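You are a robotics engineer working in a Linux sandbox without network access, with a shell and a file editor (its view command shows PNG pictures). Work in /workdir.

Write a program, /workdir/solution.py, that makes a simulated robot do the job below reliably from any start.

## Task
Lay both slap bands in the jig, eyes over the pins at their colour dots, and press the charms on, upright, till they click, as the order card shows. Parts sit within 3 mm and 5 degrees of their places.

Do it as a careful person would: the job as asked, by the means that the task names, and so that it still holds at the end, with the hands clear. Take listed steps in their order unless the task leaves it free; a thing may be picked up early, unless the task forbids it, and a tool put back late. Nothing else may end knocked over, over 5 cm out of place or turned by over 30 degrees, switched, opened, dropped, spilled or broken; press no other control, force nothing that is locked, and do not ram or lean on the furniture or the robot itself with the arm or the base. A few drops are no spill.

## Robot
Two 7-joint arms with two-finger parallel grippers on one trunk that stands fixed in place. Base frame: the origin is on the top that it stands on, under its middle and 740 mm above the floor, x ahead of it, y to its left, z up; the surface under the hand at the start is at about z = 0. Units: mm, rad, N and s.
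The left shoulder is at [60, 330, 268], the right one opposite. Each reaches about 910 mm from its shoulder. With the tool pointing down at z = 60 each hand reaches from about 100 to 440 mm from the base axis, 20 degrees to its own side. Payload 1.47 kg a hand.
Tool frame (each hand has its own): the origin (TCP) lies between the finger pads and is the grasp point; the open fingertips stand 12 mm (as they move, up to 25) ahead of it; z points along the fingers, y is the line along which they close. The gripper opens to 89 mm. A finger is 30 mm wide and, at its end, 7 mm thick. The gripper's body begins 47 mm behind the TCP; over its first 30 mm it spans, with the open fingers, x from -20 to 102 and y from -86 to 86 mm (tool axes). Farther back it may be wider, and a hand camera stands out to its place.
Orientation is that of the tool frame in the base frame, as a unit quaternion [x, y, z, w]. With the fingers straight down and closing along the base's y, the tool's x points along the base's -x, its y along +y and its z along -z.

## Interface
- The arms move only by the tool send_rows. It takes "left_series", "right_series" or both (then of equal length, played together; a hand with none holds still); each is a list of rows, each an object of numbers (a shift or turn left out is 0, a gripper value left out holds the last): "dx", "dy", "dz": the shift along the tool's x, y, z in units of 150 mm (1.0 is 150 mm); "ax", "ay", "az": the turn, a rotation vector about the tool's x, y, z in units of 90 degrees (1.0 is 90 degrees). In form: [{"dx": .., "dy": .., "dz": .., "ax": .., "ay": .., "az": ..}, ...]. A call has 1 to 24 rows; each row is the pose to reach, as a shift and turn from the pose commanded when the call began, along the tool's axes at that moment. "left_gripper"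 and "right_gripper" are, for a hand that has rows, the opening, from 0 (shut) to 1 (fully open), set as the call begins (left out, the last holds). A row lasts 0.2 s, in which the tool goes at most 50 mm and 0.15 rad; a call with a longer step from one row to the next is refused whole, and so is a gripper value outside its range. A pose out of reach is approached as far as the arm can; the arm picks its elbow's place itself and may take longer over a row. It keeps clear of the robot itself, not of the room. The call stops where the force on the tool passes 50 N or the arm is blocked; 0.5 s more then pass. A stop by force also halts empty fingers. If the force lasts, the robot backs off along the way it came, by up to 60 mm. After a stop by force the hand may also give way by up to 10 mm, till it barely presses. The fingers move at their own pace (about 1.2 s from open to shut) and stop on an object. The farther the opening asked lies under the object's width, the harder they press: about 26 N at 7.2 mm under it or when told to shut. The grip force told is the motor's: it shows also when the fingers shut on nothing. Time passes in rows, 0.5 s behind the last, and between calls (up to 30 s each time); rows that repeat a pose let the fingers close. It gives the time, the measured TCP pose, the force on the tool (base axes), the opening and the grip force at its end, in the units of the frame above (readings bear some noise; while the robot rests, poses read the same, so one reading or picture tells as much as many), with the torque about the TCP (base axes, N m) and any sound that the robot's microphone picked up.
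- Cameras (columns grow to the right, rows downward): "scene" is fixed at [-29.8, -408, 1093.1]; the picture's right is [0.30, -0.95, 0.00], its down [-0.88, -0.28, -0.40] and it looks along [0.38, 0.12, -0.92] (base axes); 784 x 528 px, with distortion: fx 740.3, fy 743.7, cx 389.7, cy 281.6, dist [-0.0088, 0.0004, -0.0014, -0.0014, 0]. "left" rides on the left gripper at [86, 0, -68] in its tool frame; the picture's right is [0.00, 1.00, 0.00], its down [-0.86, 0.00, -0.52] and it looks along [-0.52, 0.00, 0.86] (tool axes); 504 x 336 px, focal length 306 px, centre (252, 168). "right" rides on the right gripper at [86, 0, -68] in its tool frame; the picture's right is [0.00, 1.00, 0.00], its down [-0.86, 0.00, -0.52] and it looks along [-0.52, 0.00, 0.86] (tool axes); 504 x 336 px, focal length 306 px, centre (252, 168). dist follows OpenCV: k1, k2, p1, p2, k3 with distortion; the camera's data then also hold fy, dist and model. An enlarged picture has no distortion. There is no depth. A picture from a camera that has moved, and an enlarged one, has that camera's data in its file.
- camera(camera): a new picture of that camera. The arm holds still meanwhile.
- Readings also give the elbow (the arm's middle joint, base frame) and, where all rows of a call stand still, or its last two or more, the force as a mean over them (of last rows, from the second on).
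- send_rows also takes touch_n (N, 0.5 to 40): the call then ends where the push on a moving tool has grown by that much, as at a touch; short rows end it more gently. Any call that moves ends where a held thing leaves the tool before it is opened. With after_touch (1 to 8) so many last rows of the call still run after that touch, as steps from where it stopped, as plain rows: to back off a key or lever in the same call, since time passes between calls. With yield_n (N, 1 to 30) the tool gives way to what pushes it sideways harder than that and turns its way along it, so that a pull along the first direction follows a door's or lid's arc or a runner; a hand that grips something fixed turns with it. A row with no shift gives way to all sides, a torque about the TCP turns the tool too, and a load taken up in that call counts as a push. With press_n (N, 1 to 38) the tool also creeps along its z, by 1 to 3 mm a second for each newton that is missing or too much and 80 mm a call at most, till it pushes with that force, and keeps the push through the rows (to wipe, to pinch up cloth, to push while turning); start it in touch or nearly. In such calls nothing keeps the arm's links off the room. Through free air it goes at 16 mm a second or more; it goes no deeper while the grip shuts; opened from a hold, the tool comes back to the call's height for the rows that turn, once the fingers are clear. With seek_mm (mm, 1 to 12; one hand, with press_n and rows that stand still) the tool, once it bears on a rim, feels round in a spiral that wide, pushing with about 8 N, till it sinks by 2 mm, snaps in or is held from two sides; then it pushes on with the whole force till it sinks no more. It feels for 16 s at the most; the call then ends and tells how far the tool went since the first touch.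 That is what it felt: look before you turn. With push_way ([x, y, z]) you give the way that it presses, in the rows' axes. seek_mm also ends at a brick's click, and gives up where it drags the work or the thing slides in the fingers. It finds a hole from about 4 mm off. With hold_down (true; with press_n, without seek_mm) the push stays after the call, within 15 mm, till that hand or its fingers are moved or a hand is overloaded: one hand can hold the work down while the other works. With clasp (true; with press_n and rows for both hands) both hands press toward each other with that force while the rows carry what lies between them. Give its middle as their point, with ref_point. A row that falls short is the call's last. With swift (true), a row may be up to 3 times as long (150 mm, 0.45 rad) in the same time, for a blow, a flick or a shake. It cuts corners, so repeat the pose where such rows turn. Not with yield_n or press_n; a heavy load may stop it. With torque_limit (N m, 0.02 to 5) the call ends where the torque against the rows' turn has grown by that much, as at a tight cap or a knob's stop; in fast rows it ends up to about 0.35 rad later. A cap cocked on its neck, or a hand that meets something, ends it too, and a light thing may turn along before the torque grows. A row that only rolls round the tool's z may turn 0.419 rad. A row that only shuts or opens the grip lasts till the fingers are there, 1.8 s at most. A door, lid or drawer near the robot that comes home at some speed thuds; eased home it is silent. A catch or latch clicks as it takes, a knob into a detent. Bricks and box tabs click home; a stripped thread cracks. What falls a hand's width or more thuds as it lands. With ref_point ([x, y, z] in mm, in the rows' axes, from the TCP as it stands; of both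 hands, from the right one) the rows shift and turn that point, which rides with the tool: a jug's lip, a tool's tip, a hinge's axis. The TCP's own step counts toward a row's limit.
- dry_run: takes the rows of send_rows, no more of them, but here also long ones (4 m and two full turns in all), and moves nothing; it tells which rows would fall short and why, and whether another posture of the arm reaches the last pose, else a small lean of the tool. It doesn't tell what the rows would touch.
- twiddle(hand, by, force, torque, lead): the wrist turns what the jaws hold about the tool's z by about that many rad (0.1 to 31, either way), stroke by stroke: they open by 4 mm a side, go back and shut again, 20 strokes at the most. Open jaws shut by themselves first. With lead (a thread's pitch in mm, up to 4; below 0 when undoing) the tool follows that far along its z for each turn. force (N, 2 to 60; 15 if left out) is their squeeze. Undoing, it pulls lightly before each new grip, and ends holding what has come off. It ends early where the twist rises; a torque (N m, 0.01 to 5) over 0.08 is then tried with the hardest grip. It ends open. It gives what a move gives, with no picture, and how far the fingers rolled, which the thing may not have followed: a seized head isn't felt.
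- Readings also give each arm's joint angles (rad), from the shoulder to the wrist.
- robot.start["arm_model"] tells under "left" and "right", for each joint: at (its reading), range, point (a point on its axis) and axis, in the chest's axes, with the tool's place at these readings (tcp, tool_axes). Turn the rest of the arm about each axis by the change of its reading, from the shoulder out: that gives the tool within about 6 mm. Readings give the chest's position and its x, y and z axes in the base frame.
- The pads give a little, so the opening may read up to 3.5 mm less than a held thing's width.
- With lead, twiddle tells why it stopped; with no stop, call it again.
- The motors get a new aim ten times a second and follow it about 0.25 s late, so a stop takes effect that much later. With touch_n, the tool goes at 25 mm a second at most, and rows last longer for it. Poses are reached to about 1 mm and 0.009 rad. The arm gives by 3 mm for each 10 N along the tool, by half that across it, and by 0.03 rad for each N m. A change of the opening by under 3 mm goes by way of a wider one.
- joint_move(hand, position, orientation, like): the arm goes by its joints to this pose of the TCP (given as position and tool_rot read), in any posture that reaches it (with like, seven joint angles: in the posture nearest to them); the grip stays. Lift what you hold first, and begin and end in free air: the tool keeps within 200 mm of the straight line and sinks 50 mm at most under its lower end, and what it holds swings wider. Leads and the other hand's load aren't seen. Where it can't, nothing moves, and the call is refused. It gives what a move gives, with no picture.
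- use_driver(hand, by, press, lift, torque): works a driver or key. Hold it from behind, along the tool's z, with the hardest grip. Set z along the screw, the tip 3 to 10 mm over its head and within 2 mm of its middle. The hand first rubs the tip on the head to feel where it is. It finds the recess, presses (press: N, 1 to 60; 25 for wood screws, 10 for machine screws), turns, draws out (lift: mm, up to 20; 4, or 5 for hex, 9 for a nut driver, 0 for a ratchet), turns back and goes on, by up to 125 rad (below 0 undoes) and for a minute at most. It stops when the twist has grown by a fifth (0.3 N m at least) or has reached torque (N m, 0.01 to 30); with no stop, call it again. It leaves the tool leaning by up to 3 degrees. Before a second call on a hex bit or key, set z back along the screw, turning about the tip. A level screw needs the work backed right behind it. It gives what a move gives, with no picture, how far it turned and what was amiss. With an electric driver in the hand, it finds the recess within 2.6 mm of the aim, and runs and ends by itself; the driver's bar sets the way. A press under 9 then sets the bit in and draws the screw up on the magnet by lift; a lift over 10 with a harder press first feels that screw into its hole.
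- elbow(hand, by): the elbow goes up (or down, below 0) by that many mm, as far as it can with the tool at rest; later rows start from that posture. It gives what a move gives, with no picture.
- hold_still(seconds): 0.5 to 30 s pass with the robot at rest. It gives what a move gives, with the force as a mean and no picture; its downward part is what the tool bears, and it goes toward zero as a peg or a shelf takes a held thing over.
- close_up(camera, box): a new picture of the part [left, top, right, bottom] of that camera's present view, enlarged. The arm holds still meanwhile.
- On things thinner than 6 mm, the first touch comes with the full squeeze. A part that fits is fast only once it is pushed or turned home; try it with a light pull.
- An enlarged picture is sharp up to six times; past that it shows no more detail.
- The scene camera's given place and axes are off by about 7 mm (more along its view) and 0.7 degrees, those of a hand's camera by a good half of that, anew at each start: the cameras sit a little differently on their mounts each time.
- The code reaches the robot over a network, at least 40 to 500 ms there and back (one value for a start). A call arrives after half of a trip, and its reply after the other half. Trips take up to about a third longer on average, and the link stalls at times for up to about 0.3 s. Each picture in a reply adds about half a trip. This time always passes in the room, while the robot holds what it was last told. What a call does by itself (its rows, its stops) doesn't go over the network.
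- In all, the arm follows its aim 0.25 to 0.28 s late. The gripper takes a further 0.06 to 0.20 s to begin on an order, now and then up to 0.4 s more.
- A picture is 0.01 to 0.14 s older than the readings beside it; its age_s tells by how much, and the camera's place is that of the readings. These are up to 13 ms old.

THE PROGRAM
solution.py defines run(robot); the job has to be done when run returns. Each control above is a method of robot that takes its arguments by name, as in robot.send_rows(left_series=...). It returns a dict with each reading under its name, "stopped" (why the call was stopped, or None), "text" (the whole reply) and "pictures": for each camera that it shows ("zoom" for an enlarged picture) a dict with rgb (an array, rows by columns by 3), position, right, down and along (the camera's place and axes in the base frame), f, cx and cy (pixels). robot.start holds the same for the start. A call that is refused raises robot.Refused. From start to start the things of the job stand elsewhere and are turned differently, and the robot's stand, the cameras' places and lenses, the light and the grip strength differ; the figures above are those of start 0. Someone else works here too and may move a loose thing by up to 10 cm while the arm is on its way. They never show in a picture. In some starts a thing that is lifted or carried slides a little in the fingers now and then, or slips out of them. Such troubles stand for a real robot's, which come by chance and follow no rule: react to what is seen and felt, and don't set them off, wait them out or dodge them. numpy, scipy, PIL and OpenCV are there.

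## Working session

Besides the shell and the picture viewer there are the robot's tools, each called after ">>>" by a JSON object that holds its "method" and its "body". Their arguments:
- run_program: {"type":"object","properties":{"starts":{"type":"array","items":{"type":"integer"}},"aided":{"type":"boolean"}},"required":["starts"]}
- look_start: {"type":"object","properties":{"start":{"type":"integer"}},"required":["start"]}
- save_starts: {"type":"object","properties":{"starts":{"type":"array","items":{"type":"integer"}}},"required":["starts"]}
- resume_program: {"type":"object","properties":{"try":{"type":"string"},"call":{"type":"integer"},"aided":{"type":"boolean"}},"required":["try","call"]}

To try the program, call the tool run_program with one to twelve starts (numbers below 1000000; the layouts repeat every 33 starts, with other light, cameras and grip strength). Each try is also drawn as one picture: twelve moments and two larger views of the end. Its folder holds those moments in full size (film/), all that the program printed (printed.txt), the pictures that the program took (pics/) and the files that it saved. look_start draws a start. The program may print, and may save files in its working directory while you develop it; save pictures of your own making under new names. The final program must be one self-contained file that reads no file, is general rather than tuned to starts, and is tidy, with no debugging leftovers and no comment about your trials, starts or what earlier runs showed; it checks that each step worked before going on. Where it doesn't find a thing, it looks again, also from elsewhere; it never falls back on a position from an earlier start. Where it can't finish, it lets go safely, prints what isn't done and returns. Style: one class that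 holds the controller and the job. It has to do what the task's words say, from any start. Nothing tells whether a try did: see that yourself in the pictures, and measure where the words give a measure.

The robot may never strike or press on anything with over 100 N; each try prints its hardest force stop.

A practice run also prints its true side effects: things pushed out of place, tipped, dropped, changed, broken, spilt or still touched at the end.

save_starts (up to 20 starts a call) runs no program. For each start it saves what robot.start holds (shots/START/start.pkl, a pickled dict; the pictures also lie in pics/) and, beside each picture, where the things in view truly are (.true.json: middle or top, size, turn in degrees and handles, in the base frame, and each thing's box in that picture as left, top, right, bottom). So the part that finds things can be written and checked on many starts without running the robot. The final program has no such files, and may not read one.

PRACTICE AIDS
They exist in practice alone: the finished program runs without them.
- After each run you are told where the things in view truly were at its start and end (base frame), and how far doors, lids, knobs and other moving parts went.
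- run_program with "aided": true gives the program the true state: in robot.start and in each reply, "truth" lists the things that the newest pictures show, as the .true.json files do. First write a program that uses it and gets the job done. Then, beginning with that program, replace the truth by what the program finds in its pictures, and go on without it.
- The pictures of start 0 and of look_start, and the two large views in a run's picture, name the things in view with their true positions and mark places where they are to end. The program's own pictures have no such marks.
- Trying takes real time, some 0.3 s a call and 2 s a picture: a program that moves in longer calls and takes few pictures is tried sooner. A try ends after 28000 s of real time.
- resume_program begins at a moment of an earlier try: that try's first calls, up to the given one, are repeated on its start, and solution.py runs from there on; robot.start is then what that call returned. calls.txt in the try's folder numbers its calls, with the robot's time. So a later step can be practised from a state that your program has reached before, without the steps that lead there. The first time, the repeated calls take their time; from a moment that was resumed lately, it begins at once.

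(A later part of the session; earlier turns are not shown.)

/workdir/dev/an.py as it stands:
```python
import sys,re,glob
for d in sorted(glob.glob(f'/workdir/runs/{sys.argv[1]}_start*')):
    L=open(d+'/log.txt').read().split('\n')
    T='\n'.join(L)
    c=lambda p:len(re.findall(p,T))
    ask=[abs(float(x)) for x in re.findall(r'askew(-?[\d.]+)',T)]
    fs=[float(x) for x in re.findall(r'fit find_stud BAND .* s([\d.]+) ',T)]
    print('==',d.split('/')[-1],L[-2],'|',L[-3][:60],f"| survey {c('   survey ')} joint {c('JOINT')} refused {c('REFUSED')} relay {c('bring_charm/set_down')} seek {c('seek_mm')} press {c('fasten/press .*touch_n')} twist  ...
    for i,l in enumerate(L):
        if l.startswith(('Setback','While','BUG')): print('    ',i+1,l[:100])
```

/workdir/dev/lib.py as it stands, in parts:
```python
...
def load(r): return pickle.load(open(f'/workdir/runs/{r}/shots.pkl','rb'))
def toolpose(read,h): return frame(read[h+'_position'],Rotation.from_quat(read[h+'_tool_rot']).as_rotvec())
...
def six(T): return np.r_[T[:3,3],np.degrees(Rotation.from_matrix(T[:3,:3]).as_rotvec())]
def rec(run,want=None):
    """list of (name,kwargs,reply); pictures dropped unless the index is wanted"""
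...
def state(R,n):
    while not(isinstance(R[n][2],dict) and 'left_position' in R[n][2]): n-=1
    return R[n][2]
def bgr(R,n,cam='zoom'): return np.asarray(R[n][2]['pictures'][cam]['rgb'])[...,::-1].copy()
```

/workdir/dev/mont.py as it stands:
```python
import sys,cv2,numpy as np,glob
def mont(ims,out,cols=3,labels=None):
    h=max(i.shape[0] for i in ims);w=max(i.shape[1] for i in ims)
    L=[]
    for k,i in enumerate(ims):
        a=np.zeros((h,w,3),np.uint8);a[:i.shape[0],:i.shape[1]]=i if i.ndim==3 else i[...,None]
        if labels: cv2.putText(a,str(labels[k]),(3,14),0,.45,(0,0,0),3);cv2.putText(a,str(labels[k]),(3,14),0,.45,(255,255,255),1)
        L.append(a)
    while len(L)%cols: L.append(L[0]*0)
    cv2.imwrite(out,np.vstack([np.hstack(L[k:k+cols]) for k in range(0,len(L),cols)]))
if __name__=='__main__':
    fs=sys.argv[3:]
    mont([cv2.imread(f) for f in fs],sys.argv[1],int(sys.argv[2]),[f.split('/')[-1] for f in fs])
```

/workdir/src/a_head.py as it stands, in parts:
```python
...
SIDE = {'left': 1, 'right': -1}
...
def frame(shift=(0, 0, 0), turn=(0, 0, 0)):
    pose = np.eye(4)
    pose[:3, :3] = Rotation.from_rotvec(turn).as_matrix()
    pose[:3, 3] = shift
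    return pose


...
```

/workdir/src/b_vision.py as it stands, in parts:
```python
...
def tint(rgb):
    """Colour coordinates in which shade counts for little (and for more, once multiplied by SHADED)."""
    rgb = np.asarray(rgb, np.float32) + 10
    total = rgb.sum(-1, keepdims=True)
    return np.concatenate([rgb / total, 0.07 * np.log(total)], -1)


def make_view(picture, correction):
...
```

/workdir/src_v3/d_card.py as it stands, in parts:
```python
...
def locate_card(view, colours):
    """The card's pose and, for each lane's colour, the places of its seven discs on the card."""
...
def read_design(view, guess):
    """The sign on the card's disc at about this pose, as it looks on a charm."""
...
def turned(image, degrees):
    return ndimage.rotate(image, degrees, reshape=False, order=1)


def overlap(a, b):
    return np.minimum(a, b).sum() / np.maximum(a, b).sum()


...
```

```bash
cd /workdir; python3 dev/an.py 017; grep -h "   survey " runs/017_start*/log.txt | grep -v "\[\]" | cut -c1-70
```

```text
== 017_start33 real 2491 sim 1359.2 | Not done: charm 1 of band 1, charm 3 of band 1, charm 5 of b | survey 5 joint 79 refused 0 relay 3 seek 7 press 0 twist 0 bandtry 7 chkF 1 pop 0 minstud 0.74
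     156 Setback: the thing slipped out of the fingers
     425 Setback: the charm could not be brought into a good grasp
     470 Setback: the charm could not be brought into a good grasp
     515 Setback: the charm could not be brought into a good grasp
     560 Setback: the charm could not be brought into a good grasp
     605 Setback: the charm could not be brought into a good grasp
     650 Setback: the charm could not be brought into a good grasp
     677 Setback: the thing is not in the fingers
     708 Setback: the move ended early: out of reach
     770 Setback: a charm is no longer where it was seen
     797 Setback: the thing slipped out of the fingers
     832 Setback: a charm is no longer where it was seen
     877 Setback: a charm is no longer where it was seen
== 017_start41 real 1463 sim 898.4 | Both bands are laid and all charms are on. | survey 2 joint 8 refused 0 relay 2 seek 4 press 3 twist 1 bandtry 4 chkF 0 pop 0 minstud 0.7
== 017_start42 real 1439 sim 811.1 | Not done: charm 1 of band 2, charm 7 of band 2 | survey 3 joint 1 refused 0 relay 1 seek 7 press 3 twist 2 bandtry 4 chkF 0 pop 0 minstud 0.75
     332 Setback: the charm has shifted in the fingers
     360 Setback: the charm has shifted in the fingers
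     386 Setback: the charm has shifted in the fingers
     415 Setback: the charm has shifted in the fingers
     442 Setback: the charm has shifted in the fingers
     470 Setback: the charm has shifted in the fingers
== 017_start46 real 1753 sim 1005.0 | Both bands are laid and all charms are on. | survey 2 joint 16 refused 0 relay 7 seek 12 press 1 twist 1 bandtry 6 chkF 0 pop 0 minstud 0.47
     139 Setback: no way to the next pose
     676 Setback: the thing is not in the fingers
     794 Setback: the thing is not in the fingers
     813 Setback: the thing is not in the fingers
== 017_start47 real 1775 sim 1097.8 | Both bands are laid and all charms are on. | survey 3 joint 16 refused 1 relay 3 seek 14 press 0 twist 0 bandtry 6 chkF 0 pop 0 minstud 0.57
     77 Setback: the jig is no longer where it was seen
     515 Setback: the thing is not in the fingers
== 017_start52 real 1780 sim 884.8 | Not done: charm 4 of band 1 | survey 5 joint 5 refused 0 relay 1 seek 8 press 1 twist 1 bandtry 5 chkF 0 pop 0 minstud 0.69
     544 Setback: the charm did not go down over its stud
     665 Setback: the thing slipped out of the fingers
== 017_start54 real 1510 sim 792.7 | Not done: charm 3 of band 1, charm 5 of band 1 | survey 4 joint 5 refused 0 relay 1 seek 7 press 1 twist 0 bandtry 6 chkF 0 pop 0 minstud 0.75
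     578 Setback: a charm is no longer where it was seen
== 017_start67 real 1843 sim 1060.0 | Not done: charm 3 of band 1, charm 5 of band 1 | survey 4 joint 6 refused 0 relay 1 seek 8 press 2 twist 1 bandtry 4 chkF 0 pop 0 minstud 0.71
     105 Setback: the thing slipped out of the fingers
     301 Setback: the fingers came down on something
     322 Setback: the thing slipped out of the fingers
     647 Setback: the thing slipped out of the fingers
   survey [0, 0, 1, 1, 2, 3, 4, 4, 5, 6, 7, 7, 8, 9] cpu33.1
   survey [0, 0, 7, 7] cpu31.4
   survey [0, 0, 7, 7] cpu29.2
   survey [0, 0, 7, 7] cpu20.4
   survey [0, 0, 1, 1, 2, 2, 2, 3, 4, 4, 5, 6, 7, 8] cpu26.2
   survey [0, 0, 0, 1, 1, 2, 2, 2, 3, 4, 4, 6, 7, 8] cpu28.1
   survey [4, 4, 5] cpu22.0
   survey [0, 0, 1, 1, 2, 2, 2, 3, 4, 4, 5, 6, 7, 8] cpu31.3
   survey [0, 0, 1, 1, 2, 2, 2, 3, 4, 4, 5, 6, 7, 8] cpu33.2
   survey [0, 0, 1, 1, 2, 2, 2, 3, 4, 4, 5, 6, 7, 8] cpu29.0
   survey [0, 0, 0, 1, 1, 3, 4, 4, 5, 6, 7, 7, 7, 8, 9] cpu29.3
   survey [7, 7] cpu32.7
   survey [7, 7] cpu30.9
   survey [0, 0, 1, 1, 3, 4, 4, 5, 6, 7, 7, 7, 8, 9] cpu32.8
   survey [0, 7, 7] cpu24.6
   survey [0, 7, 7] cpu28.8
```

```bash
cd /workdir; cat > dev/designs_of.py <<'E'
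exec(open('/workdir/dev/lib.py').read())
import re
def designs_of(run):
    L=open(f'/workdir/runs/{run}/log.txt').read()
    ns=[int(x) for x in re.findall(r'#(\d+) pic read_card/read_discs',L)][-15:]
    R=rec(run,set(ns))
    views=[make_view(R[n][2]['pictures']['zoom'],np.eye(4)) for n in ns]
    cols=[tint([200,90,130]),tint([30,130,125])]
    f=locate_card(views[0],cols)
    card,rows=f
    out=[]
    for v,place in zip(views[1:],np.vstack(rows)):
        out.append(read_design(v,card@frame(place)))
    return out,views,card
E
cat > /tmp/a.py <<'E'
exec(open('/workdir/dev/designs_of.py').read())
ims=[];D={}
for s in (42,47,52,67,33,46,54,41):
    ds,views,card=designs_of(f'017_start{s}')
    D[s]=ds
    print(s,[d.folds for d in ds],[d.round for d in ds].index(True),np.round([overlap(d.mask,turned(d.mask,180)) for d in ds],2))
    ims.append(np.hstack([cv2.resize(d.mask[::-1]*255,(100,100)) for d in ds]))
pickle.dump(D,open('/tmp/designs17.pkl','wb'))
cv2.imwrite('v/a.png',np.vstack(ims))
E
python3 /tmp/a.py
```

```text
42 [1, 1, 1, 1, 1, 1, 1, 5, 1, 1, 1, 1, 2, 5] 12 [0.57 0.59 0.36 0.59 0.36 0.69 0.57 0.42 0.82 0.51 0.36 0.23 0.87 0.42]
47 [1, 1, 1, 1, 1, 2, 1, 5, 2, 1, 1, 1, 2, 5] 12 [0.57 0.58 0.36 0.58 0.35 0.89 0.57 0.42 0.83 0.52 0.36 0.24 0.88 0.42]
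52 [1, 1, 1, 1, 1, 2, 1, 5, 1, 1, 1, 1, 2, 5] 12 [0.57 0.57 0.36 0.57 0.36 0.86 0.57 0.42 0.81 0.51 0.36 0.23 0.87 0.42]
67 [1, 1, 1, 1, 1, 2, 1, 5, 2, 1, 1, 1, 2, 5] 12 [0.58 0.58 0.35 0.58 0.37 0.89 0.57 0.42 0.82 0.51 0.36 0.23 0.88 0.42]
33 [1, 1, 1, 1, 1, 2, 1, 5, 1, 1, 1, 1, 2, 5] 12 [0.57 0.58 0.36 0.59 0.38 0.89 0.57 0.42 0.82 0.52 0.36 0.23 0.88 0.42]
46 [1, 1, 1, 1, 1, 2, 1, 5, 2, 1, 1, 1, 2, 5] 12 [0.57 0.6  0.36 0.59 0.36 0.89 0.57 0.42 0.82 0.52 0.36 0.23 0.87 0.42]
54 [1, 1, 1, 1, 1, 2, 1, 5, 1, 1, 1, 1, 2, 5] 12 [0.57 0.58 0.35 0.58 0.34 0.88 0.57 0.42 0.82 0.51 0.36 0.23 0.88 0.42]
41 [1, 1, 1, 1, 1, 2, 1, 5, 2, 1, 1, 1, 2, 5] 12 [0.57 0.58 0.36 0.58 0.37 0.88 0.57 0.42 0.82 0.51 0.36 0.23 0.87 0.42][ WARN:0@13.276] global loadsave.cpp:1063 imwrite_ Unsupported depth image for selected encoder is fallbacked to CV_8U.
```

View /workdir/v/a.png

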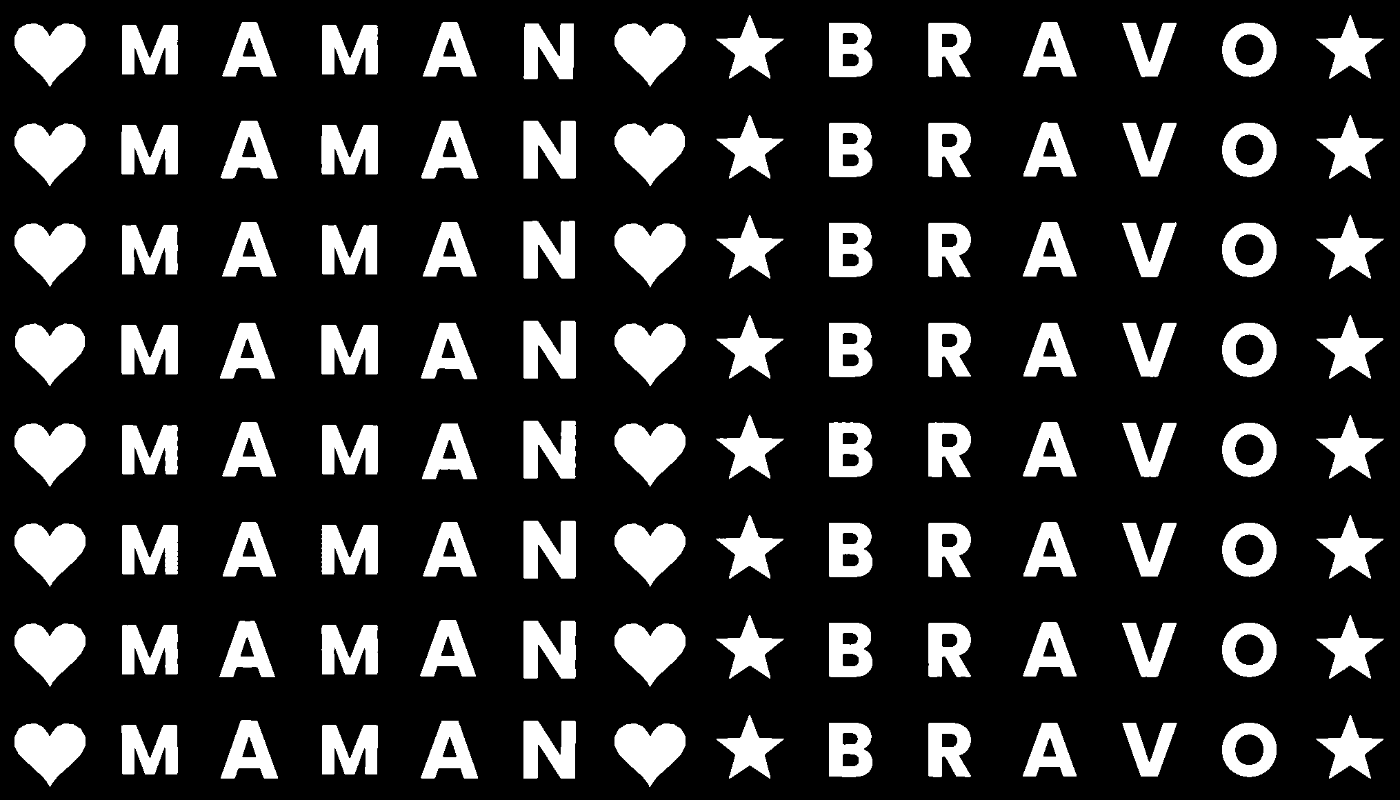

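```bash
cd /workdir/runs; sed -n '316,334p' 017_start42/log.txt | cut -c1-170; echo; sed -n '380,398p;420,425p' 017_start33/log.txt | cut -c1-200
```

```text
#275 t271.6 hover/travel L3 [339.8, -215.1, 99.9] F[0.5, 0.1, 0.0] w31.8 {'gripper': 0.36} 
#276 pic inspect/find_stud left [0, 0, 504, 336]
   fit find_stud BAND 339.9 -150.7 23.0 y-90.13 t0.0 d[-0.1  0.2  0. ] s0.93 [1.0, 0.0, 0.0, 0.0, 0.8, 0.9, 1.0, 0.0, 0.9]
#277 pic fasten/inspect left [190, 139, 316, 223]
   inspect slot5 d3 askew-1.66 off[0.3 0.3] clickedTrue cpu0.5
   plan_charm d4 left p0 cost0.2 slot7 284.5 94.2 33.5 y77.65 t0.0 > 267.9 -74.7 51.4 y74.92 t0.0 cpu0.7
#279 t275.3 hover/travel L8 [285.2, 94.8, 99.3] F[-1.1, -0.2, -0.4] w31.8 {'gripper': 0.36} 
#280 pic bring_charm/measure_charm left [169, 110, 337, 222]
   charm 4 285.8 93.9 16.2 y128.93 t0.0 s0.960 rim0.87 k1.167 [0.03 0.08]
   plan_charm d4 left p0 cost0.2 slot7 285.9 94.4 35.4 y77.93 t0.0 > 267.9 -74.7 51.4 y74.92 t0.0 cpu0.6
#281 t278.2 bring_charm/take L3 [286.3, 94.4, 49.7] F[-0.6, -0.9, -1.0] w31.8 {'gripper': 0.36} 
#282 t280.0 bring_charm/take L6 [286.3, 94.3, 36.0] F[-0.1, -1.9, 0.0] w31.8 {'touch_n': 5.0} 
#283 t281.7 take/grip L1 [286.3, 94.3, 36.0] F[-0.6, -0.2, 0.0] w19.5 {'gripper': 0.13} 
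#285 t283.9 seat_charm/travel L8 [267.8, -75.5, 100.2] F[0.6, 0.6, 0.2] w19.5  
#286 pic seat_charm/measure_held left [192, 205, 318, 289]
   fit measure_held charm 268.7 -76.0 81.0 y126.28 t1.0 d[-0.9 -0.5 -0.2] s0.97 [0.9, 1.0, 1.0]
Setback: the charm has shifted in the fingers
#288 t288.7 set_down/travel L20 [168.2, -66.8, 81.4] F[-0.8, 0.0, -0.1] w19.5  
#289 t289.8 set_down/travel L2 [168.1, -66.6, 50.1] F[-0.2, 0.9, 0.0] w19.5  

#335 t387.0 use/park L20 [125.3, 692.8, 299.5] F[-0.1, 0.9, 0.3] w88.6  
#336 t388.1 use/park L2 [110.0, 719.2, 296.3] F[0.8, 1.4, -0.8] w88.6  
#338 t390.6 travel/take_posture R9 [296.2, -497.5, 218.9] F[-0.1, 0.9, -1.0] w88.8  
#339 t393.8 JOINT hover/travel/take_posture right like[-1.2, -0.3, 0.5, 2.4, -3.0, -0.9, 3.0] got[0.4, -0.9, -0.8, 2.6, -0.6, 1.4, 0.7] 
#341 t395.6 hover/travel R5 [390.5, -504.8, 99.8] F[0.3, 0.3, -0.3] w31.4 {'gripper': 0.36} 
#342 pic bring_charm/measure_charm right [173, 105, 341, 217]
   charm 0 391.1 -504.9 17.2 y10.32 t0.0 s0.986 rim1.00 k1.020 [ 0.04 -0.05]
   plan_charm d0 right p-1 cost2.0 slot0 391.0 -504.8 35.4 y-34.68 t0.0 > 202.3 -307.2 51.4 y30.83 t0.0 cpu0.0
#344 t398.2 travel/take_posture R5 [296.6, -495.6, 220.2] F[0.7, 0.2, 0.5] w31.4  
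#345 t399.1 JOINT hover/travel/take_posture right like[-1.2, -0.3, 0.5, 2.4, -3.0, -0.9, 3.0] got[0.3, -0.9, -0.8, 2.6, -0.6, 1.4, 0.7] 
#347 t400.8 hover/travel R5 [390.3, -505.4, 100.6] F[-0.1, 0.5, 0.3] w32.1 {'gripper': 0.36} 
#348 pic bring_charm/measure_charm right [172, 103, 340, 215]
   charm 0 391.1 -505.0 17.1 y10.21 t0.0 s0.985 rim0.99 k1.018 [ 0.04 -0.04]
   plan_charm d0 right p-1 cost2.0 slot0 391.1 -505.0 35.4 y-34.79 t0.0 > 202.3 -307.2 51.4 y30.83 t0.0 cpu0.0
#350 t403.5 travel/take_posture R5 [296.4, -496.5, 218.4] F[-0.5, 0.1, -0.4] w32.1  
#351 t404.4 JOINT hover/travel/take_posture right like[-1.2, -0.3, 0.5, 2.4, -3.0, -0.9, 3.0] got[0.4, -0.9, -0.8, 2.6, -0.6, 1.4, 0.7] 
#353 t406.1 hover/travel R5 [392.0, -506.3, 100.0] F[0.2, 0.7, -0.2] w31.5 {'gripper': 0.36} 
   plan_charm d0 right p-1 cost2.0 slot0 391.1 -505.0 35.4 y-34.79 t0.0 > 202.3 -307.2 51.4 y30.83 t0.0 cpu0.1
#355 t408.0 travel/take_posture R5 [295.2, -495.7, 218.5] F[-0.3, -0.5, -1.0] w32.2  
#383 t433.1 hover/travel R5 [391.7, -504.1, 101.0] F[0.1, 0.3, -0.2] w32.0 {'gripper': 0.36} 
   plan_charm d0 right p-1 cost2.0 slot0 391.1 -505.0 35.4 y-34.79 t0.0 > 202.3 -307.2 51.4 y30.83 t0.0 cpu0.0
#385 t434.9 travel/take_posture R5 [296.6, -497.2, 218.9] F[-0.4, 0.5, 0.7] w31.6  
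#386 t435.7 JOINT hover/travel/take_posture right like[-1.2, -0.3, 0.5, 2.4, -3.0, -0.9, 3.0] got[0.4, -0.9, -0.8, 2.6, -0.6, 1.4, 0.7] 
#388 t437.6 hover/travel R5 [389.7, -504.4, 99.7] F[0.0, -0.5, -0.7] w32.0 {'gripper': 0.36} 
Setback: the charm could not be brought into a good grasp
```

```bash
cd /workdir; cat > /tmp/a.py <<'E'
exec(open('/workdir/dev/lib.py').read())
import re
D=pickle.load(open('/tmp/designs17.pkl','rb'))
R=rec('017_start42',{280,286})
for i in (7,0,1,2,5,8,9,11,12): print(i,D[42][i].contrast)
ims=[bgr(R,n) for n in (280,286)]
for n in (280,286):
    v=make_view(R[n][2]['pictures']['zoom'],np.eye(4))
    print(v.rgb[150:190,230:270].reshape(-1,3).max(0))
cv2.imwrite('v/a.png',np.hstack(ims))
E
python3 /tmp/a.py
```

```text
7 [180.8  125.26  -6.48]
0 [ -29.73 -146.61 -118.79]
1 [183.05 118.38  30.65]
2 [-180.38 -125.92    3.92]
5 [193.1   76.93 127.35]
8 [  5.72 107.81 144.69]
9 [125.12 142.68  46.18]
11 [ 6.19 98.74 48.49]
12 [ 40.95 162.52 135.4 ]
[173. 149.  77.]
[74. 64. 40.]
```

View /workdir/v/a.png

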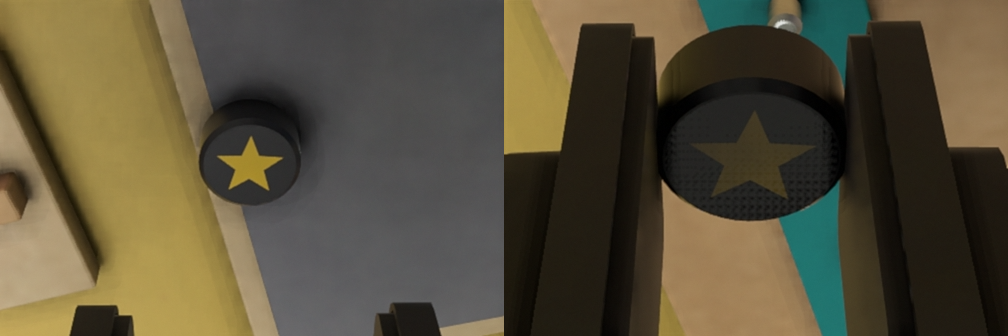

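```bash
cd /workdir/runs; p(){ sed -n "$2" 017_start$1/log.txt | sed 's/stopped in row/row/; s/(right hand)//; s/(left hand)//' | cut -c1-${3:-150}; echo; }; p 33 '668,677p;700,708p' 260;  p 33 '766,770p;828,832p;873,877p'; p 54 '574,578p'; p 47 '68,77p'
```

```text
#667 t703.7 hover/travel R11 [399.8, -121.6, 97.3] F[-0.7, 0.0, -0.4] w32.0 {'gripper': 0.36} 
#668 pic bring_charm/measure_charm right [173, 104, 341, 216]
   charm 1 401.6 -120.2 9.0 y-137.11 t0.0 s0.981 rim0.97 k0.996 [-0.02  0.03]
   plan_charm d1 right p-1 cost1.8 slot1 401.1 -120.5 28.4 y-152.11 t0.0 > 209.2 -280.1 51.4 y60.83 t0.0 cpu0.1
#669 t706.2 bring_charm/take R3 [401.2, -121.2, 43.5] F[0.2, 0.9, 0.0] w32.0 {'gripper': 0.36} 
#670 t708.0 bring_charm/take R6 [401.5, -119.9, 29.5] F[0.1, 0.3, 0.2] w32.0 {'touch_n': 5.0} 
#671 t709.1 bring_charm/take R2 [401.2, -121.0, 29.4] F[-0.2, -0.5, -0.1] w32.0 {'touch_n': 5.0} 
#672 t710.5 take/grip R1 [401.2, -121.0, 29.3] F[-0.1, 0.3, -0.1] w12.1 {'gripper': 0.13} 
#673 t711.7 take/grip R1 [401.0, -120.0, 29.2] F[1.1, 0.0, 0.0] w32.0 {'gripper': 0.36} 
Setback: the thing is not in the fingers
#695 dry travel/reachable ["right hand would fall short: row 13 (row 13: the arm would meet the robot's body; short by 11.0 mm and 0.192 rad; another posture of the arm reaches the last pose)"]
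#696 dry travel/reachable ["right hand would fall short: row 13 (row 13: the arm would meet the robot's body; short by 3.0 mm and 0.07 rad; another posture of the arm reaches the last pose)"]
#697 dry travel/reachable ["right hand would fall short: row 17 (row 17: the arm would meet the robot's body; short by 18.0 mm and 0.0 rad; another posture of the arm reaches the last pose)"]
#699 t746.3 travel/take_posture R12 [295.8, -497.0, 219.8] F[-0.3, 0.7, -0.8] w19.7  
#700 t751.1 JOINT seat_charm/travel/take_posture right like[-1.2, -0.3, 0.5, 2.4, -3.0, -0.9, 2.2] got[-1.4, -0.1, 0.7, 2.2, -3.1, -1.1, 2.3] 
#701 dry travel/reachable ["right hand would fall short: row 7 (row 7: the arm would meet the robot's body; short by 25.0 mm and 0.087 rad; another posture of the arm reaches the last pose)"]
#702 dry travel/reachable ["right hand would fall short: row 8 (row 8: the arm would meet the robot's body; short by 9.0 mm and 0.035 rad; another posture of the arm reaches the last pose)"]
#704 t754.6 seat_charm/travel R12 [223.5, -281.3, 98.0] F[0.3, 0.6, -0.4] w19.7  ["right hand out of reach, approached as far as the arm can: row 12 (row 12: the arm would meet the robot's body; short by 15.0 mm and 0.0 rad)"]
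Setback: the move ended early: out of reach

#761 t835.3 travel/take_posture R13 [297.1, -496.6, 219.2] F[0.1, -0.2, -0.5] w32.0  
#762 t839.9 JOINT hover/travel/take_posture right like[-1.2, -0.3, 0.5, 2.4, -3.0, -0.9, 1.4] got[-1.3, -0.1, 0.6, 2.2, -3.1, -1.1, 1.6] 
#764 t843.0 hover/travel R11 [398.9, -123.4, 100.0] F[-0.5, -0.4, -0.2] w32.0 {'gripper': 0.36} 
#765 pic bring_charm/measure_charm right [174, 97, 342, 209]
Setback: a charm is no longer where it was seen
   inspect slot10 d7 askew-0.48 off[0.1 0.1] clickedTrue cpu0.4
   plan_charm d4 left p0 cost0.0 RELAY 288.0 -32.0 33.9 y0.71 t0.0 > 246.0 88.0 37.9 y-52.45 t0.0 cpu0.2
#822 t912.8 hover/travel L14 [287.3, -32.0, 99.7] F[-0.1, -0.1, -0.3] w32.3 {'gripper': 0.36} 
#823 pic bring_charm/measure_charm left [168, 95, 336, 207]
Setback: a charm is no longer where it was seen
   inspect slot3 d1 askew-0.02 off[-0.6 -0.1] clickedTrue cpu0.5
   plan_charm d4 left p0 cost0.0 RELAY 288.7 -33.6 33.9 y0.97 t0.0 > 246.0 88.0 37.9 y-52.45 t0.0 cpu0.1
#855 t948.1 hover/travel L14 [288.3, -33.0, 100.2] F[-0.4, 0.9, 0.6] w32.2 {'gripper': 0.36} 
#856 pic bring_charm/measure_charm left [168, 95, 336, 207]
Setback: a charm is no longer where it was seen

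   inspect slot10 d7 askew-0.16 off[0.4 0.3] clickedTrue cpu0.5
   plan_charm d0 right p0 cost0.0 RELAY 305.0 -596.4 33.9 y-96.73 t0.0 > 324.0 10.0 37.4 y52.17 t0.0 cpu0.1
#480 t561.0 hover/travel R11 [305.6, -597.5, 99.5] F[-0.2, -1.0, 1.0] w32.0 {'gripper': 0.36} 
#481 pic bring_charm/measure_charm right [174, 111, 342, 223]
Setback: a charm is no longer where it was seen

#78 t118.8 seat_band/travel L14 [274.8, -244.1, 112.4] F[0.1, 1.1, -0.8] w24.7  
#79 pic lay_band/seat_band left [0, 0, 504, 336]
   fit seat_band BAND 275.4 -243.1 95.1 y-170.80 t0.6 d[-1.1 -1.   1.7] s0.95 [1.0, 0.0, 0.0, 1.0, 1.0, 1.0, 1.0, 0.7, 0.0]
   fit seat_band BAND 275.4 -243.1 95.1 y-170.81 t0.7 d[ 4.9 -1.   1.7] s0.95 [1.0, 0.0, 0.0, 1.0, 1.0, 1.0, 1.0, 0.7, 0.0]
   fit seat_band BAND 275.4 -243.1 95.1 y-170.80 t0.6 d[-7.1 -1.   1.7] s0.95 [1.0, 0.0, 0.0, 1.0, 1.0, 1.0, 1.0, 0.7, 0.0]
   fit seat_band BAND 275.4 -243.0 95.1 y-170.79 t0.7 d[10.9 -1.   1.7] s0.95 [1.0, 0.0, 0.0, 1.0, 1.0, 1.0, 1.0, 0.7, 0.0]
   fit seat_band BAND 262.6 -245.3 93.7 y-171.03 t1.8 d[-0.1 -0.8  0.3] s0.15 [1.0, 0.0, 0.0, 0.0, 0.0, 0.0, 0.0, 0.0, 0.0]
   fit follow_jig JIG 275.2 -242.7 20.2 y-170.74 t0.0 d[ 0.  -0.5  0.2] s0.42 [0.4, 0.0, 0.0, 0.0, 0.0, 0.0, 0.0]
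   fit follow_jig JIG 275.2 -242.7 20.2 y-170.62 t0.0 d[ 0.  -0.5  0.2] s0.44 [0.4, 0.0, 0.0, 0.0, 0.0, 0.0, 0.0]
Setback: the jig is no longer where it was seen
```

```bash
cd /workdir/runs; p(){ sed -n "$2" 017_start$1/log.txt | sed 's/stopped in row/row/; s/(right hand)//; s/(left hand)//' | grep -v " pic " | cut -c1-${3:-150}; echo; }; p 52 '513,544p' 190;  p 52 '660,680p'
```

```text
   charm 0 524.8 -442.9 10.6 y135.90 t0.0 s0.991 rim0.97 k1.021 [-0.09 -0.02]
   plan_charm d0 right p0 cost0.8 slot6 528.8 -446.9 28.4 y-44.10 t0.0 > 222.3 -155.1 51.4 y2.77 t0.0 cpu0.0
#444 t493.4 bring_charm/take R3 [528.7, -446.9, 41.3] F[0.6, -0.3, -0.2] w32.1 {'gripper': 0.36} 
#445 t495.2 bring_charm/take R6 [529.4, -445.0, 28.8] F[-0.3, -0.1, 0.5] w32.1 {'touch_n': 5.0} 
#446 t497.1 take/grip R1 [529.3, -445.0, 28.7] F[0.1, -0.6, 0.3] w19.7 {'gripper': 0.13} 
#448 t500.6 seat_charm/travel R14 [222.9, -154.1, 99.5] F[-0.8, 0.3, -0.5] w19.7  
   fit measure_held charm 217.5 -153.3 80.8 y-161.83 t0.3 d[ 0.4 -1.1  0.1] s1.00 [1.0, 1.0, 1.0]
   fit find_stud BAND 308.6 -151.0 23.0 y-177.58 t0.0 d[-0.4  0.1  0. ] s0.90 [1.0, 0.0, 0.0, 0.0, 0.0, 0.6, 0.0, 0.0, 1.0]
#451 t502.3 bring_charm/seat_charm R4 [220.5, -156.3, 59.1] F[-0.5, 0.7, -0.7] w19.7  
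#452 t503.3 seat_charm/settle R2 [220.9, -156.2, 58.0] F[0.0, 1.1, -1.0] w19.7  
#453 t505.0 bring_charm/seat_charm R8 [220.5, -154.9, 55.5] F[0.6, 0.2, 1.7] w19.7 {'touch_n': 4.0} ["row 6 : the force on the tool changed by as much as was asked; the commanded pose now li
#454 t509.1 bring_charm/seat_charm R2 [221.0, -155.7, 55.2] F[0.0, 1.2, 1.5] w19.7 {'press_n': 6.0, 'seek_mm': 3.0} ['the right tool went since the first touch: [0.7, -0.9, -0.3]', 'row 2 : 
#456 t510.4 seat_charm/travel R3 [220.3, -155.0, 99.5] F[-0.6, -0.1, 0.3] w19.7  
   fit measure_held charm 215.6 -153.3 81.2 y-177.21 t0.7 d[ 1.2 -1.2  0. ] s0.99 [1.0, 1.0, 1.0]
   fit find_stud BAND 309.1 -151.6 23.1 y-177.75 t0.0 d[-0.7  0.9  0.1] s0.90 [1.0, 0.0, 0.0, 0.0, 0.0, 0.6, 0.0, 0.0, 1.0]
#459 t512.1 bring_charm/seat_charm R4 [221.3, -155.8, 58.9] F[0.4, 0.2, -0.6] w19.7  
#460 t513.6 bring_charm/seat_charm R8 [220.8, -155.3, 56.9] F[-0.9, -0.8, -0.2] w19.7 {'touch_n': 4.0} ["row 5 : the force on the tool changed by as much as was asked; the commanded pose now
#461 t518.8 bring_charm/seat_charm R2 [221.6, -158.4, 55.2] F[-1.0, -0.3, 2.0] w19.7 {'press_n': 6.0, 'seek_mm': 3.0} ['the right tool went since the first touch: [1.1, -3.2, -0.2]', 'row 2 
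#463 t520.1 seat_charm/travel R3 [221.3, -155.5, 99.9] F[0.2, 0.2, 0.5] w19.7  
   fit measure_held charm 216.4 -153.8 81.7 y-177.53 t0.8 d[ 1.3 -1.2 -0. ] s1.00 [1.0, 1.0, 1.0]
   fit find_stud BAND 309.2 -153.0 23.0 y-177.27 t0.0 d[-0.3  2.3  0. ] s0.84 [1.0, 0.0, 0.0, 0.0, 0.0, 0.4, 0.0, 0.0, 1.0]
#466 t521.8 bring_charm/seat_charm R4 [220.3, -158.3, 57.6] F[0.0, 0.7, -0.6] w19.7  
#467 t523.5 bring_charm/seat_charm R8 [220.6, -157.9, 55.5] F[0.0, 0.5, 1.9] w19.7 {'touch_n': 4.0} ["row 6 : the force on the tool changed by as much as was asked; the commanded pose now li
#468 t528.5 bring_charm/seat_charm R2 [222.3, -158.9, 54.8] F[-0.4, -0.2, 1.4] w19.7 {'press_n': 6.0, 'seek_mm': 3.0} ['the right tool went since the first touch: [1.3, -1.2, -0.3]', 'row 2 
Setback: the charm did not go down over its stud

   plan_charm d1 left p0 cost0.0 slot3 440.2 328.8 28.4 y-23.17 t0.0 > 301.4 -153.0 51.4 y-177.23 t0.0 cpu0.1
#561 t655.7 bring_charm/take L3 [440.7, 328.9, 43.4] F[0.2, -0.1, 0.0] w31.3 {'gripper': 0.36} 
#562 t657.5 bring_charm/take L6 [440.2, 328.7, 29.0] F[-0.5, 0.3, 1.0] w31.3 {'touch_n': 5.0} 
#563 t659.4 take/grip L1 [440.2, 328.7, 29.0] F[-0.5, 0.2, 0.6] w20.0 {'gripper': 0.13} 
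#565 t662.4 seat_charm/travel L20 [381.1, 137.3, 89.4] F[-0.5, -0.9, -0.2] w11.6  ['row 12 : the held thing left the tool; the commanded pose is now t
Setback: the thing slipped out of the fingers
#566 t663.6 recover/rise L2 [382.4, 138.5, 100.1] F[-0.4, -0.5, -0.8] w11.6  
#568 t665.5 search/look_down_on L6 [373.8, 151.1, 259.2] F[0.0, -0.4, -0.3] w89.0 {'gripper': 1.0} 
   plan_charm d1 left p0 cost0.0 slot1 419.6 426.1 28.4 y27.78 t0.0 > 357.4 -150.3 51.4 y2.77 t0.0 cpu0.1
#575 t671.1 hover/travel L14 [418.7, 424.1, 97.4] F[0.5, 0.8, 0.0] w32.1 {'gripper': 0.36} 
   charm 1 419.7 425.9 10.3 y-152.45 t0.0 s0.967 rim0.89 k0.986 [-0.06  0.04]
   plan_charm d1 left p0 cost0.0 slot1 419.6 425.8 28.4 y27.55 t0.0 > 357.4 -150.3 51.4 y2.77 t0.0 cpu0.1
#577 t673.1 bring_charm/take L3 [419.8, 425.3, 44.6] F[-0.7, -0.8, 0.6] w32.1 {'gripper': 0.36} 
#578 t675.1 bring_charm/take L7 [420.2, 426.5, 26.3] F[0.2, -0.7, 0.2] w32.1 {'touch_n': 5.0} 
#579 t676.1 bring_charm/take L2 [418.9, 426.1, 27.7] F[0.5, -1.1, 0.2] w32.1 {'touch_n': 5.0} 
```

```bash
cd /workdir; cat > /tmp/a.py <<'E'
exec(open('/workdir/dev/lib.py').read())
import re
for s in (52,47):
    run=f'017_start{s}'
    L=open(f'runs/{run}/log.txt').read()
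    ns=[int(x) for x in re.findall(r'#(\d+) pic seat_charm/measure_held',L)]
    R=rec(run,set(ns))
    S=R[0][2]
    mount={h:inv(toolpose(S,h))@make_view(S['pictures'][h],np.eye(4)).told for h in SIDE}
    for n in ns[:9]:
        h=R[n][1]['camera'];r=R[n][2]
        T=make_view(r['pictures']['zoom'],np.eye(4)).told@inv(mount[h])
        P=toolpose(state(R,n-1),h)
        print(s,n,h,'view.tool vs last reading',six(inv(P)@T), 'own reading' if h+'_position' in r else '', six(inv(toolpose(r,h))@T) if h+'_position' in r else '')
E
python3 /tmp/a.py; grep -h "since the first touch" runs/017_start*/log.txt | grep seat_charm | sed 's/.*seat_charm \(.\)2.*first touch: \(\[[^]]*\]\).\(.*\)/\1 \2 \3/' | sed "s/stopped in row 2 ([a-z]* hand)://" | cut -c1-110 | sort | awk '{print}' | head -60
```

```text
52 273 right view.tool vs last reading [-0.42 -0.14 -0.   -0.04 -0.08 -0.08]  
52 292 right view.tool vs last reading [-0.12 -0.31  0.38  0.01  0.04  0.03]  
52 310 right view.tool vs last reading [-1.49 -1.15  0.48  0.1  -0.01 -0.09]  
52 330 right view.tool vs last reading [-0.01 -0.35  0.14  0.06 -0.01 -0.11]  
52 350 right view.tool vs last reading [-0.17 -0.31  0.06 -0.08 -0.06  0.03]  
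52 369 right view.tool vs last reading [-1.36 -1.21  0.    0.01 -0.08 -0.06]  
52 390 right view.tool vs last reading [-0.05  0.08  0.38 -0.04 -0.02 -0.07]  
52 412 right view.tool vs last reading [-1.56 -0.76  0.16  0.05  0.01 -0.01]  
52 449 right view.tool vs last reading [-1.86 -1.44  0.35  0.08 -0.1  -0.1 ]  
47 349 right view.tool vs last reading [ 1.42  1.6  -0.21 -0.05 -0.08  0.01]  
47 388 right view.tool vs last reading [ 1.43  1.37 -0.17 -0.07  0.04 -0.06]  
47 412 right view.tool vs last reading [ 1.25  1.61 -0.34 -0.14 -0.01 -0.12]  
47 434 right view.tool vs last reading [ 1.06  1.96 -0.12 -0.06  0.01  0.1 ]  
47 479 right view.tool vs last reading [ 0.36 -0.01 -0.07 -0.11  0.05 -0.01]  
47 507 left view.tool vs last reading [ 2.09  0.81 -0.21  0.06 -0.08 -0.1 ]  
47 526 left view.tool vs last reading [ 2.5   0.3   0.27 -0.12 -0.   -0.02]  
47 545 left view.tool vs last reading [ 2.13  0.29 -0.2  -0.06  0.04  0.05]  
47 568 left view.tool vs last reading [-0.33 -0.31  0.25  0.03  0.04 -0.02]  
L [-0.2, 0.9, -2.7] , 'heard: snap', ' it sank and bears again, or is held from two sides; the commanded pose 
L [-0.2, 0.9, -2.8] , 'heard: snap', ' it sank and bears again, or is held from two sides; the commanded pose 
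L [-0.5, 1.2, -3.5] , 'heard: snap', ' it sank and bears again, or is held from two sides; the commanded pose 
L [-1.2, 1.3, -4.4] , 'heard: snap', ' it sank and bears again, or is held from two sides; the commanded pose 
L [-1.4, 1.5, -3.7] , 'heard: snap', ' it sank and bears again, or is held from two sides; the commanded pose 
L [-1.5, 2.0, -4.9] , 'heard: snap', ' it sank and bears again, or is held from two sides; the commanded pose 
L [-1.6, 3.2, -5.4] , 'heard: snap', ' it sank and bears again, or is held from two sides; the commanded pose 
L [-2.8, 1.1, -4.5] , 'heard: snap', ' it sank and bears again, or is held from two sides; the commanded pose 
L [-3.2, 0.6, -4.8] , 'heard: snap', ' it sank and bears again, or is held from two sides; the commanded pose 
L [-4.0, 0.2, -4.5] , 'heard: snap', ' it sank and bears again, or is held from two sides; the commanded pose 
L [0.0, 1.2, -3.0] , 'heard: snap', ' it sank and bears again, or is held from two sides; the commanded pose i
L [0.1, -1.0, -0.7] , 'heard: snap', ' it sank and bears again, or is held from two sides; the commanded pose 
L [0.1, 1.0, -3.0] , 'heard: snap', ' it sank and bears again, or is held from two sides; the commanded pose i
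L [0.2, 0.9, -2.8] , 'heard: snap', ' it sank and bears again, or is held from two sides; the commanded pose i
L [0.2, 1.2, -3.2] , 'heard: snap', ' it sank and bears again, or is held from two sides; the commanded pose i
L [0.2, 1.4, -3.2] , 'heard: snap', ' it sank and bears again, or is held from two sides; the commanded pose i
L [0.4, -0.1, -0.6] , 'heard: snap', ' it sank and bears again, or is held from two sides; the commanded pose 
L [0.4, 0.1, -0.6] , 'heard: snap', ' it sank and bears again, or is held from two sides; the commanded pose i
L [0.5, 0.0, -0.6] , 'heard: snap', ' it sank and bears again, or is held from two sides; the commanded pose i
L [0.6, 0.5, -2.9] , 'heard: snap', ' it sank and bears again, or is held from two sides; the commanded pose i
L [1.0, 0.7, -3.2] , 'heard: snap', ' it sank and bears again, or is held from two sides; the commanded pose i
L [1.2, 0.3, -3.3] , 'heard: snap', ' it sank and bears again, or is held from two sides; the commanded pose i
L [1.4, 0.2, -3.7] , 'heard: snap', ' it sank and bears again, or is held from two sides; the commanded pose i
L [1.5, 0.5, -3.5] , 'heard: snap', ' it sank and bears again, or is held from two sides; the commanded pose i
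L [1.6, 0.2, -3.6] , 'heard: snap', ' it sank and bears again, or is held from two sides; the commanded pose i
L [2.4, 0.1, -4.5] , 'heard: snap', ' it sank and bears again, or is held from two sides; the commanded pose i
L [2.9, 0.2, -4.6] , 'heard: snap', ' it sank and bears again, or is held from two sides; the commanded pose i
L [2.9, 1.5, -4.6] , 'heard: snap', ' it sank and bears again, or is held from two sides; the commanded pose i
L [3.3, 0.2, -4.7] , 'heard: snap', ' it sank and bears again, or is held from two sides; the commanded pose i
L [3.4, 1.3, -4.5] , 'heard: snap', ' it sank and bears again, or is held from two sides; the commanded pose i
R [-0.1, -0.3, -0.6] , 'heard: snap', ' it sank and bears again, or is held from two sides; the commanded pose
R [-0.1, -0.7, -3.1] , 'heard: snap', ' it sank and bears again, or is held from two sides; the commanded pose
R [-0.1, 0.0, -3.0] , 'heard: snap', ' it sank and bears again, or is held from two sides; the commanded pose 
R [-0.3, 0.2, -3.1] , 'heard: snap', ' it sank and bears again, or is held from two sides; the commanded pose 
R [-0.5, 0.2, -0.7] , 'heard: snap', ' it sank and bears again, or is held from two sides; the commanded pose 
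R [-1.2, -0.3, -3.0] , 'heard: snap', ' it sank and bears again, or is held from two sides; the commanded pose
R [-1.3, 0.7, -3.2] , 'heard: snap', ' it sank and bears again, or is held from two sides; the commanded pose 
R [-1.4, 0.5, -4.5] , 'heard: snap', ' it sank and bears again, or is held from two sides; the commanded pose 
R [-1.5, 0.8, -4.5] , 'heard: snap', ' it sank and bears again, or is held from two sides; the commanded pose 
R [-1.6, 0.8, -3.7] , 'heard: snap', ' it sank and bears again, or is held from two sides; the commanded pose 
R [-1.6, 0.9, -3.4] , 'heard: snap', ' it sank and bears again, or is held from two sides; the commanded pose 
R [-2.1, 1.5, -4.4] , 'heard: snap', ' it sank and bears again, or is held from two sides; the commanded pose 
R [-2.9, 1.9, -4.5] , 'heard: snap', ' it sank and bears again, or is held from two sides; the commanded pose 
R [0.0, -0.1, -0.6] , 'heard: snap', ' it sank and bears again, or is held from two sides; the commanded pose 
R [0.0, -1.4, -3.2] , 'heard: snap', ' it sank and bears again, or is held from two sides; the commanded pose 
R [0.2, -0.1, -0.7] , 'heard: snap', ' it sank and bears again, or is held from two sides; the commanded pose 
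R [0.2, -0.7, -2.9] , 'heard: snap', ' it sank and bears again, or is held from two sides; the commanded pose 
R [0.3, -0.1, -0.8] , 'heard: snap', ' it sank and bears again, or is held from two sides; the commanded pose 
R [0.4, -0.2, -0.8] , 'heard: snap', ' it sank and bears again, or is held from two sides; the commanded pose 
R [0.4, -0.6, -2.9] , 'heard: snap', ' it sank and bears again, or is held from two sides; the commanded pose 
R [0.4, 0.5, -0.6] , 'heard: snap', ' it sank and bears again, or is held from two sides; the commanded pose i
R [0.5, 0.1, -0.8] , 'heard: snap', ' it sank and bears again, or is held from two sides; the commanded pose i
R [0.6, 1.1, -3.3] , 'heard: snap', ' it sank and bears again, or is held from two sides; the commanded pose i
R [0.7, -0.9, -0.3] , ' it sank and bears again, or is held from two sides; the commanded pose is now the meas
R [1.1, -3.2, -0.2] , ' it sank and bears again, or is held from two sides; the commanded pose is now the meas
R [1.2, -2.0, -4.6] , 'heard: snap', ' it sank and bears again, or is held from two sides; the commanded pose 
R [1.3, -1.0, -3.7] , 'heard: snap', ' it sank and bears again, or is held from two sides; the commanded pose 
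R [1.3, -1.2, -0.3] , ' it sank and bears again, or is held from two sides; the commanded pose is now the meas
R [1.4, -0.8, -3.5] , 'heard: snap', ' it sank and bears again, or is held from two sides; the commanded pose 
```

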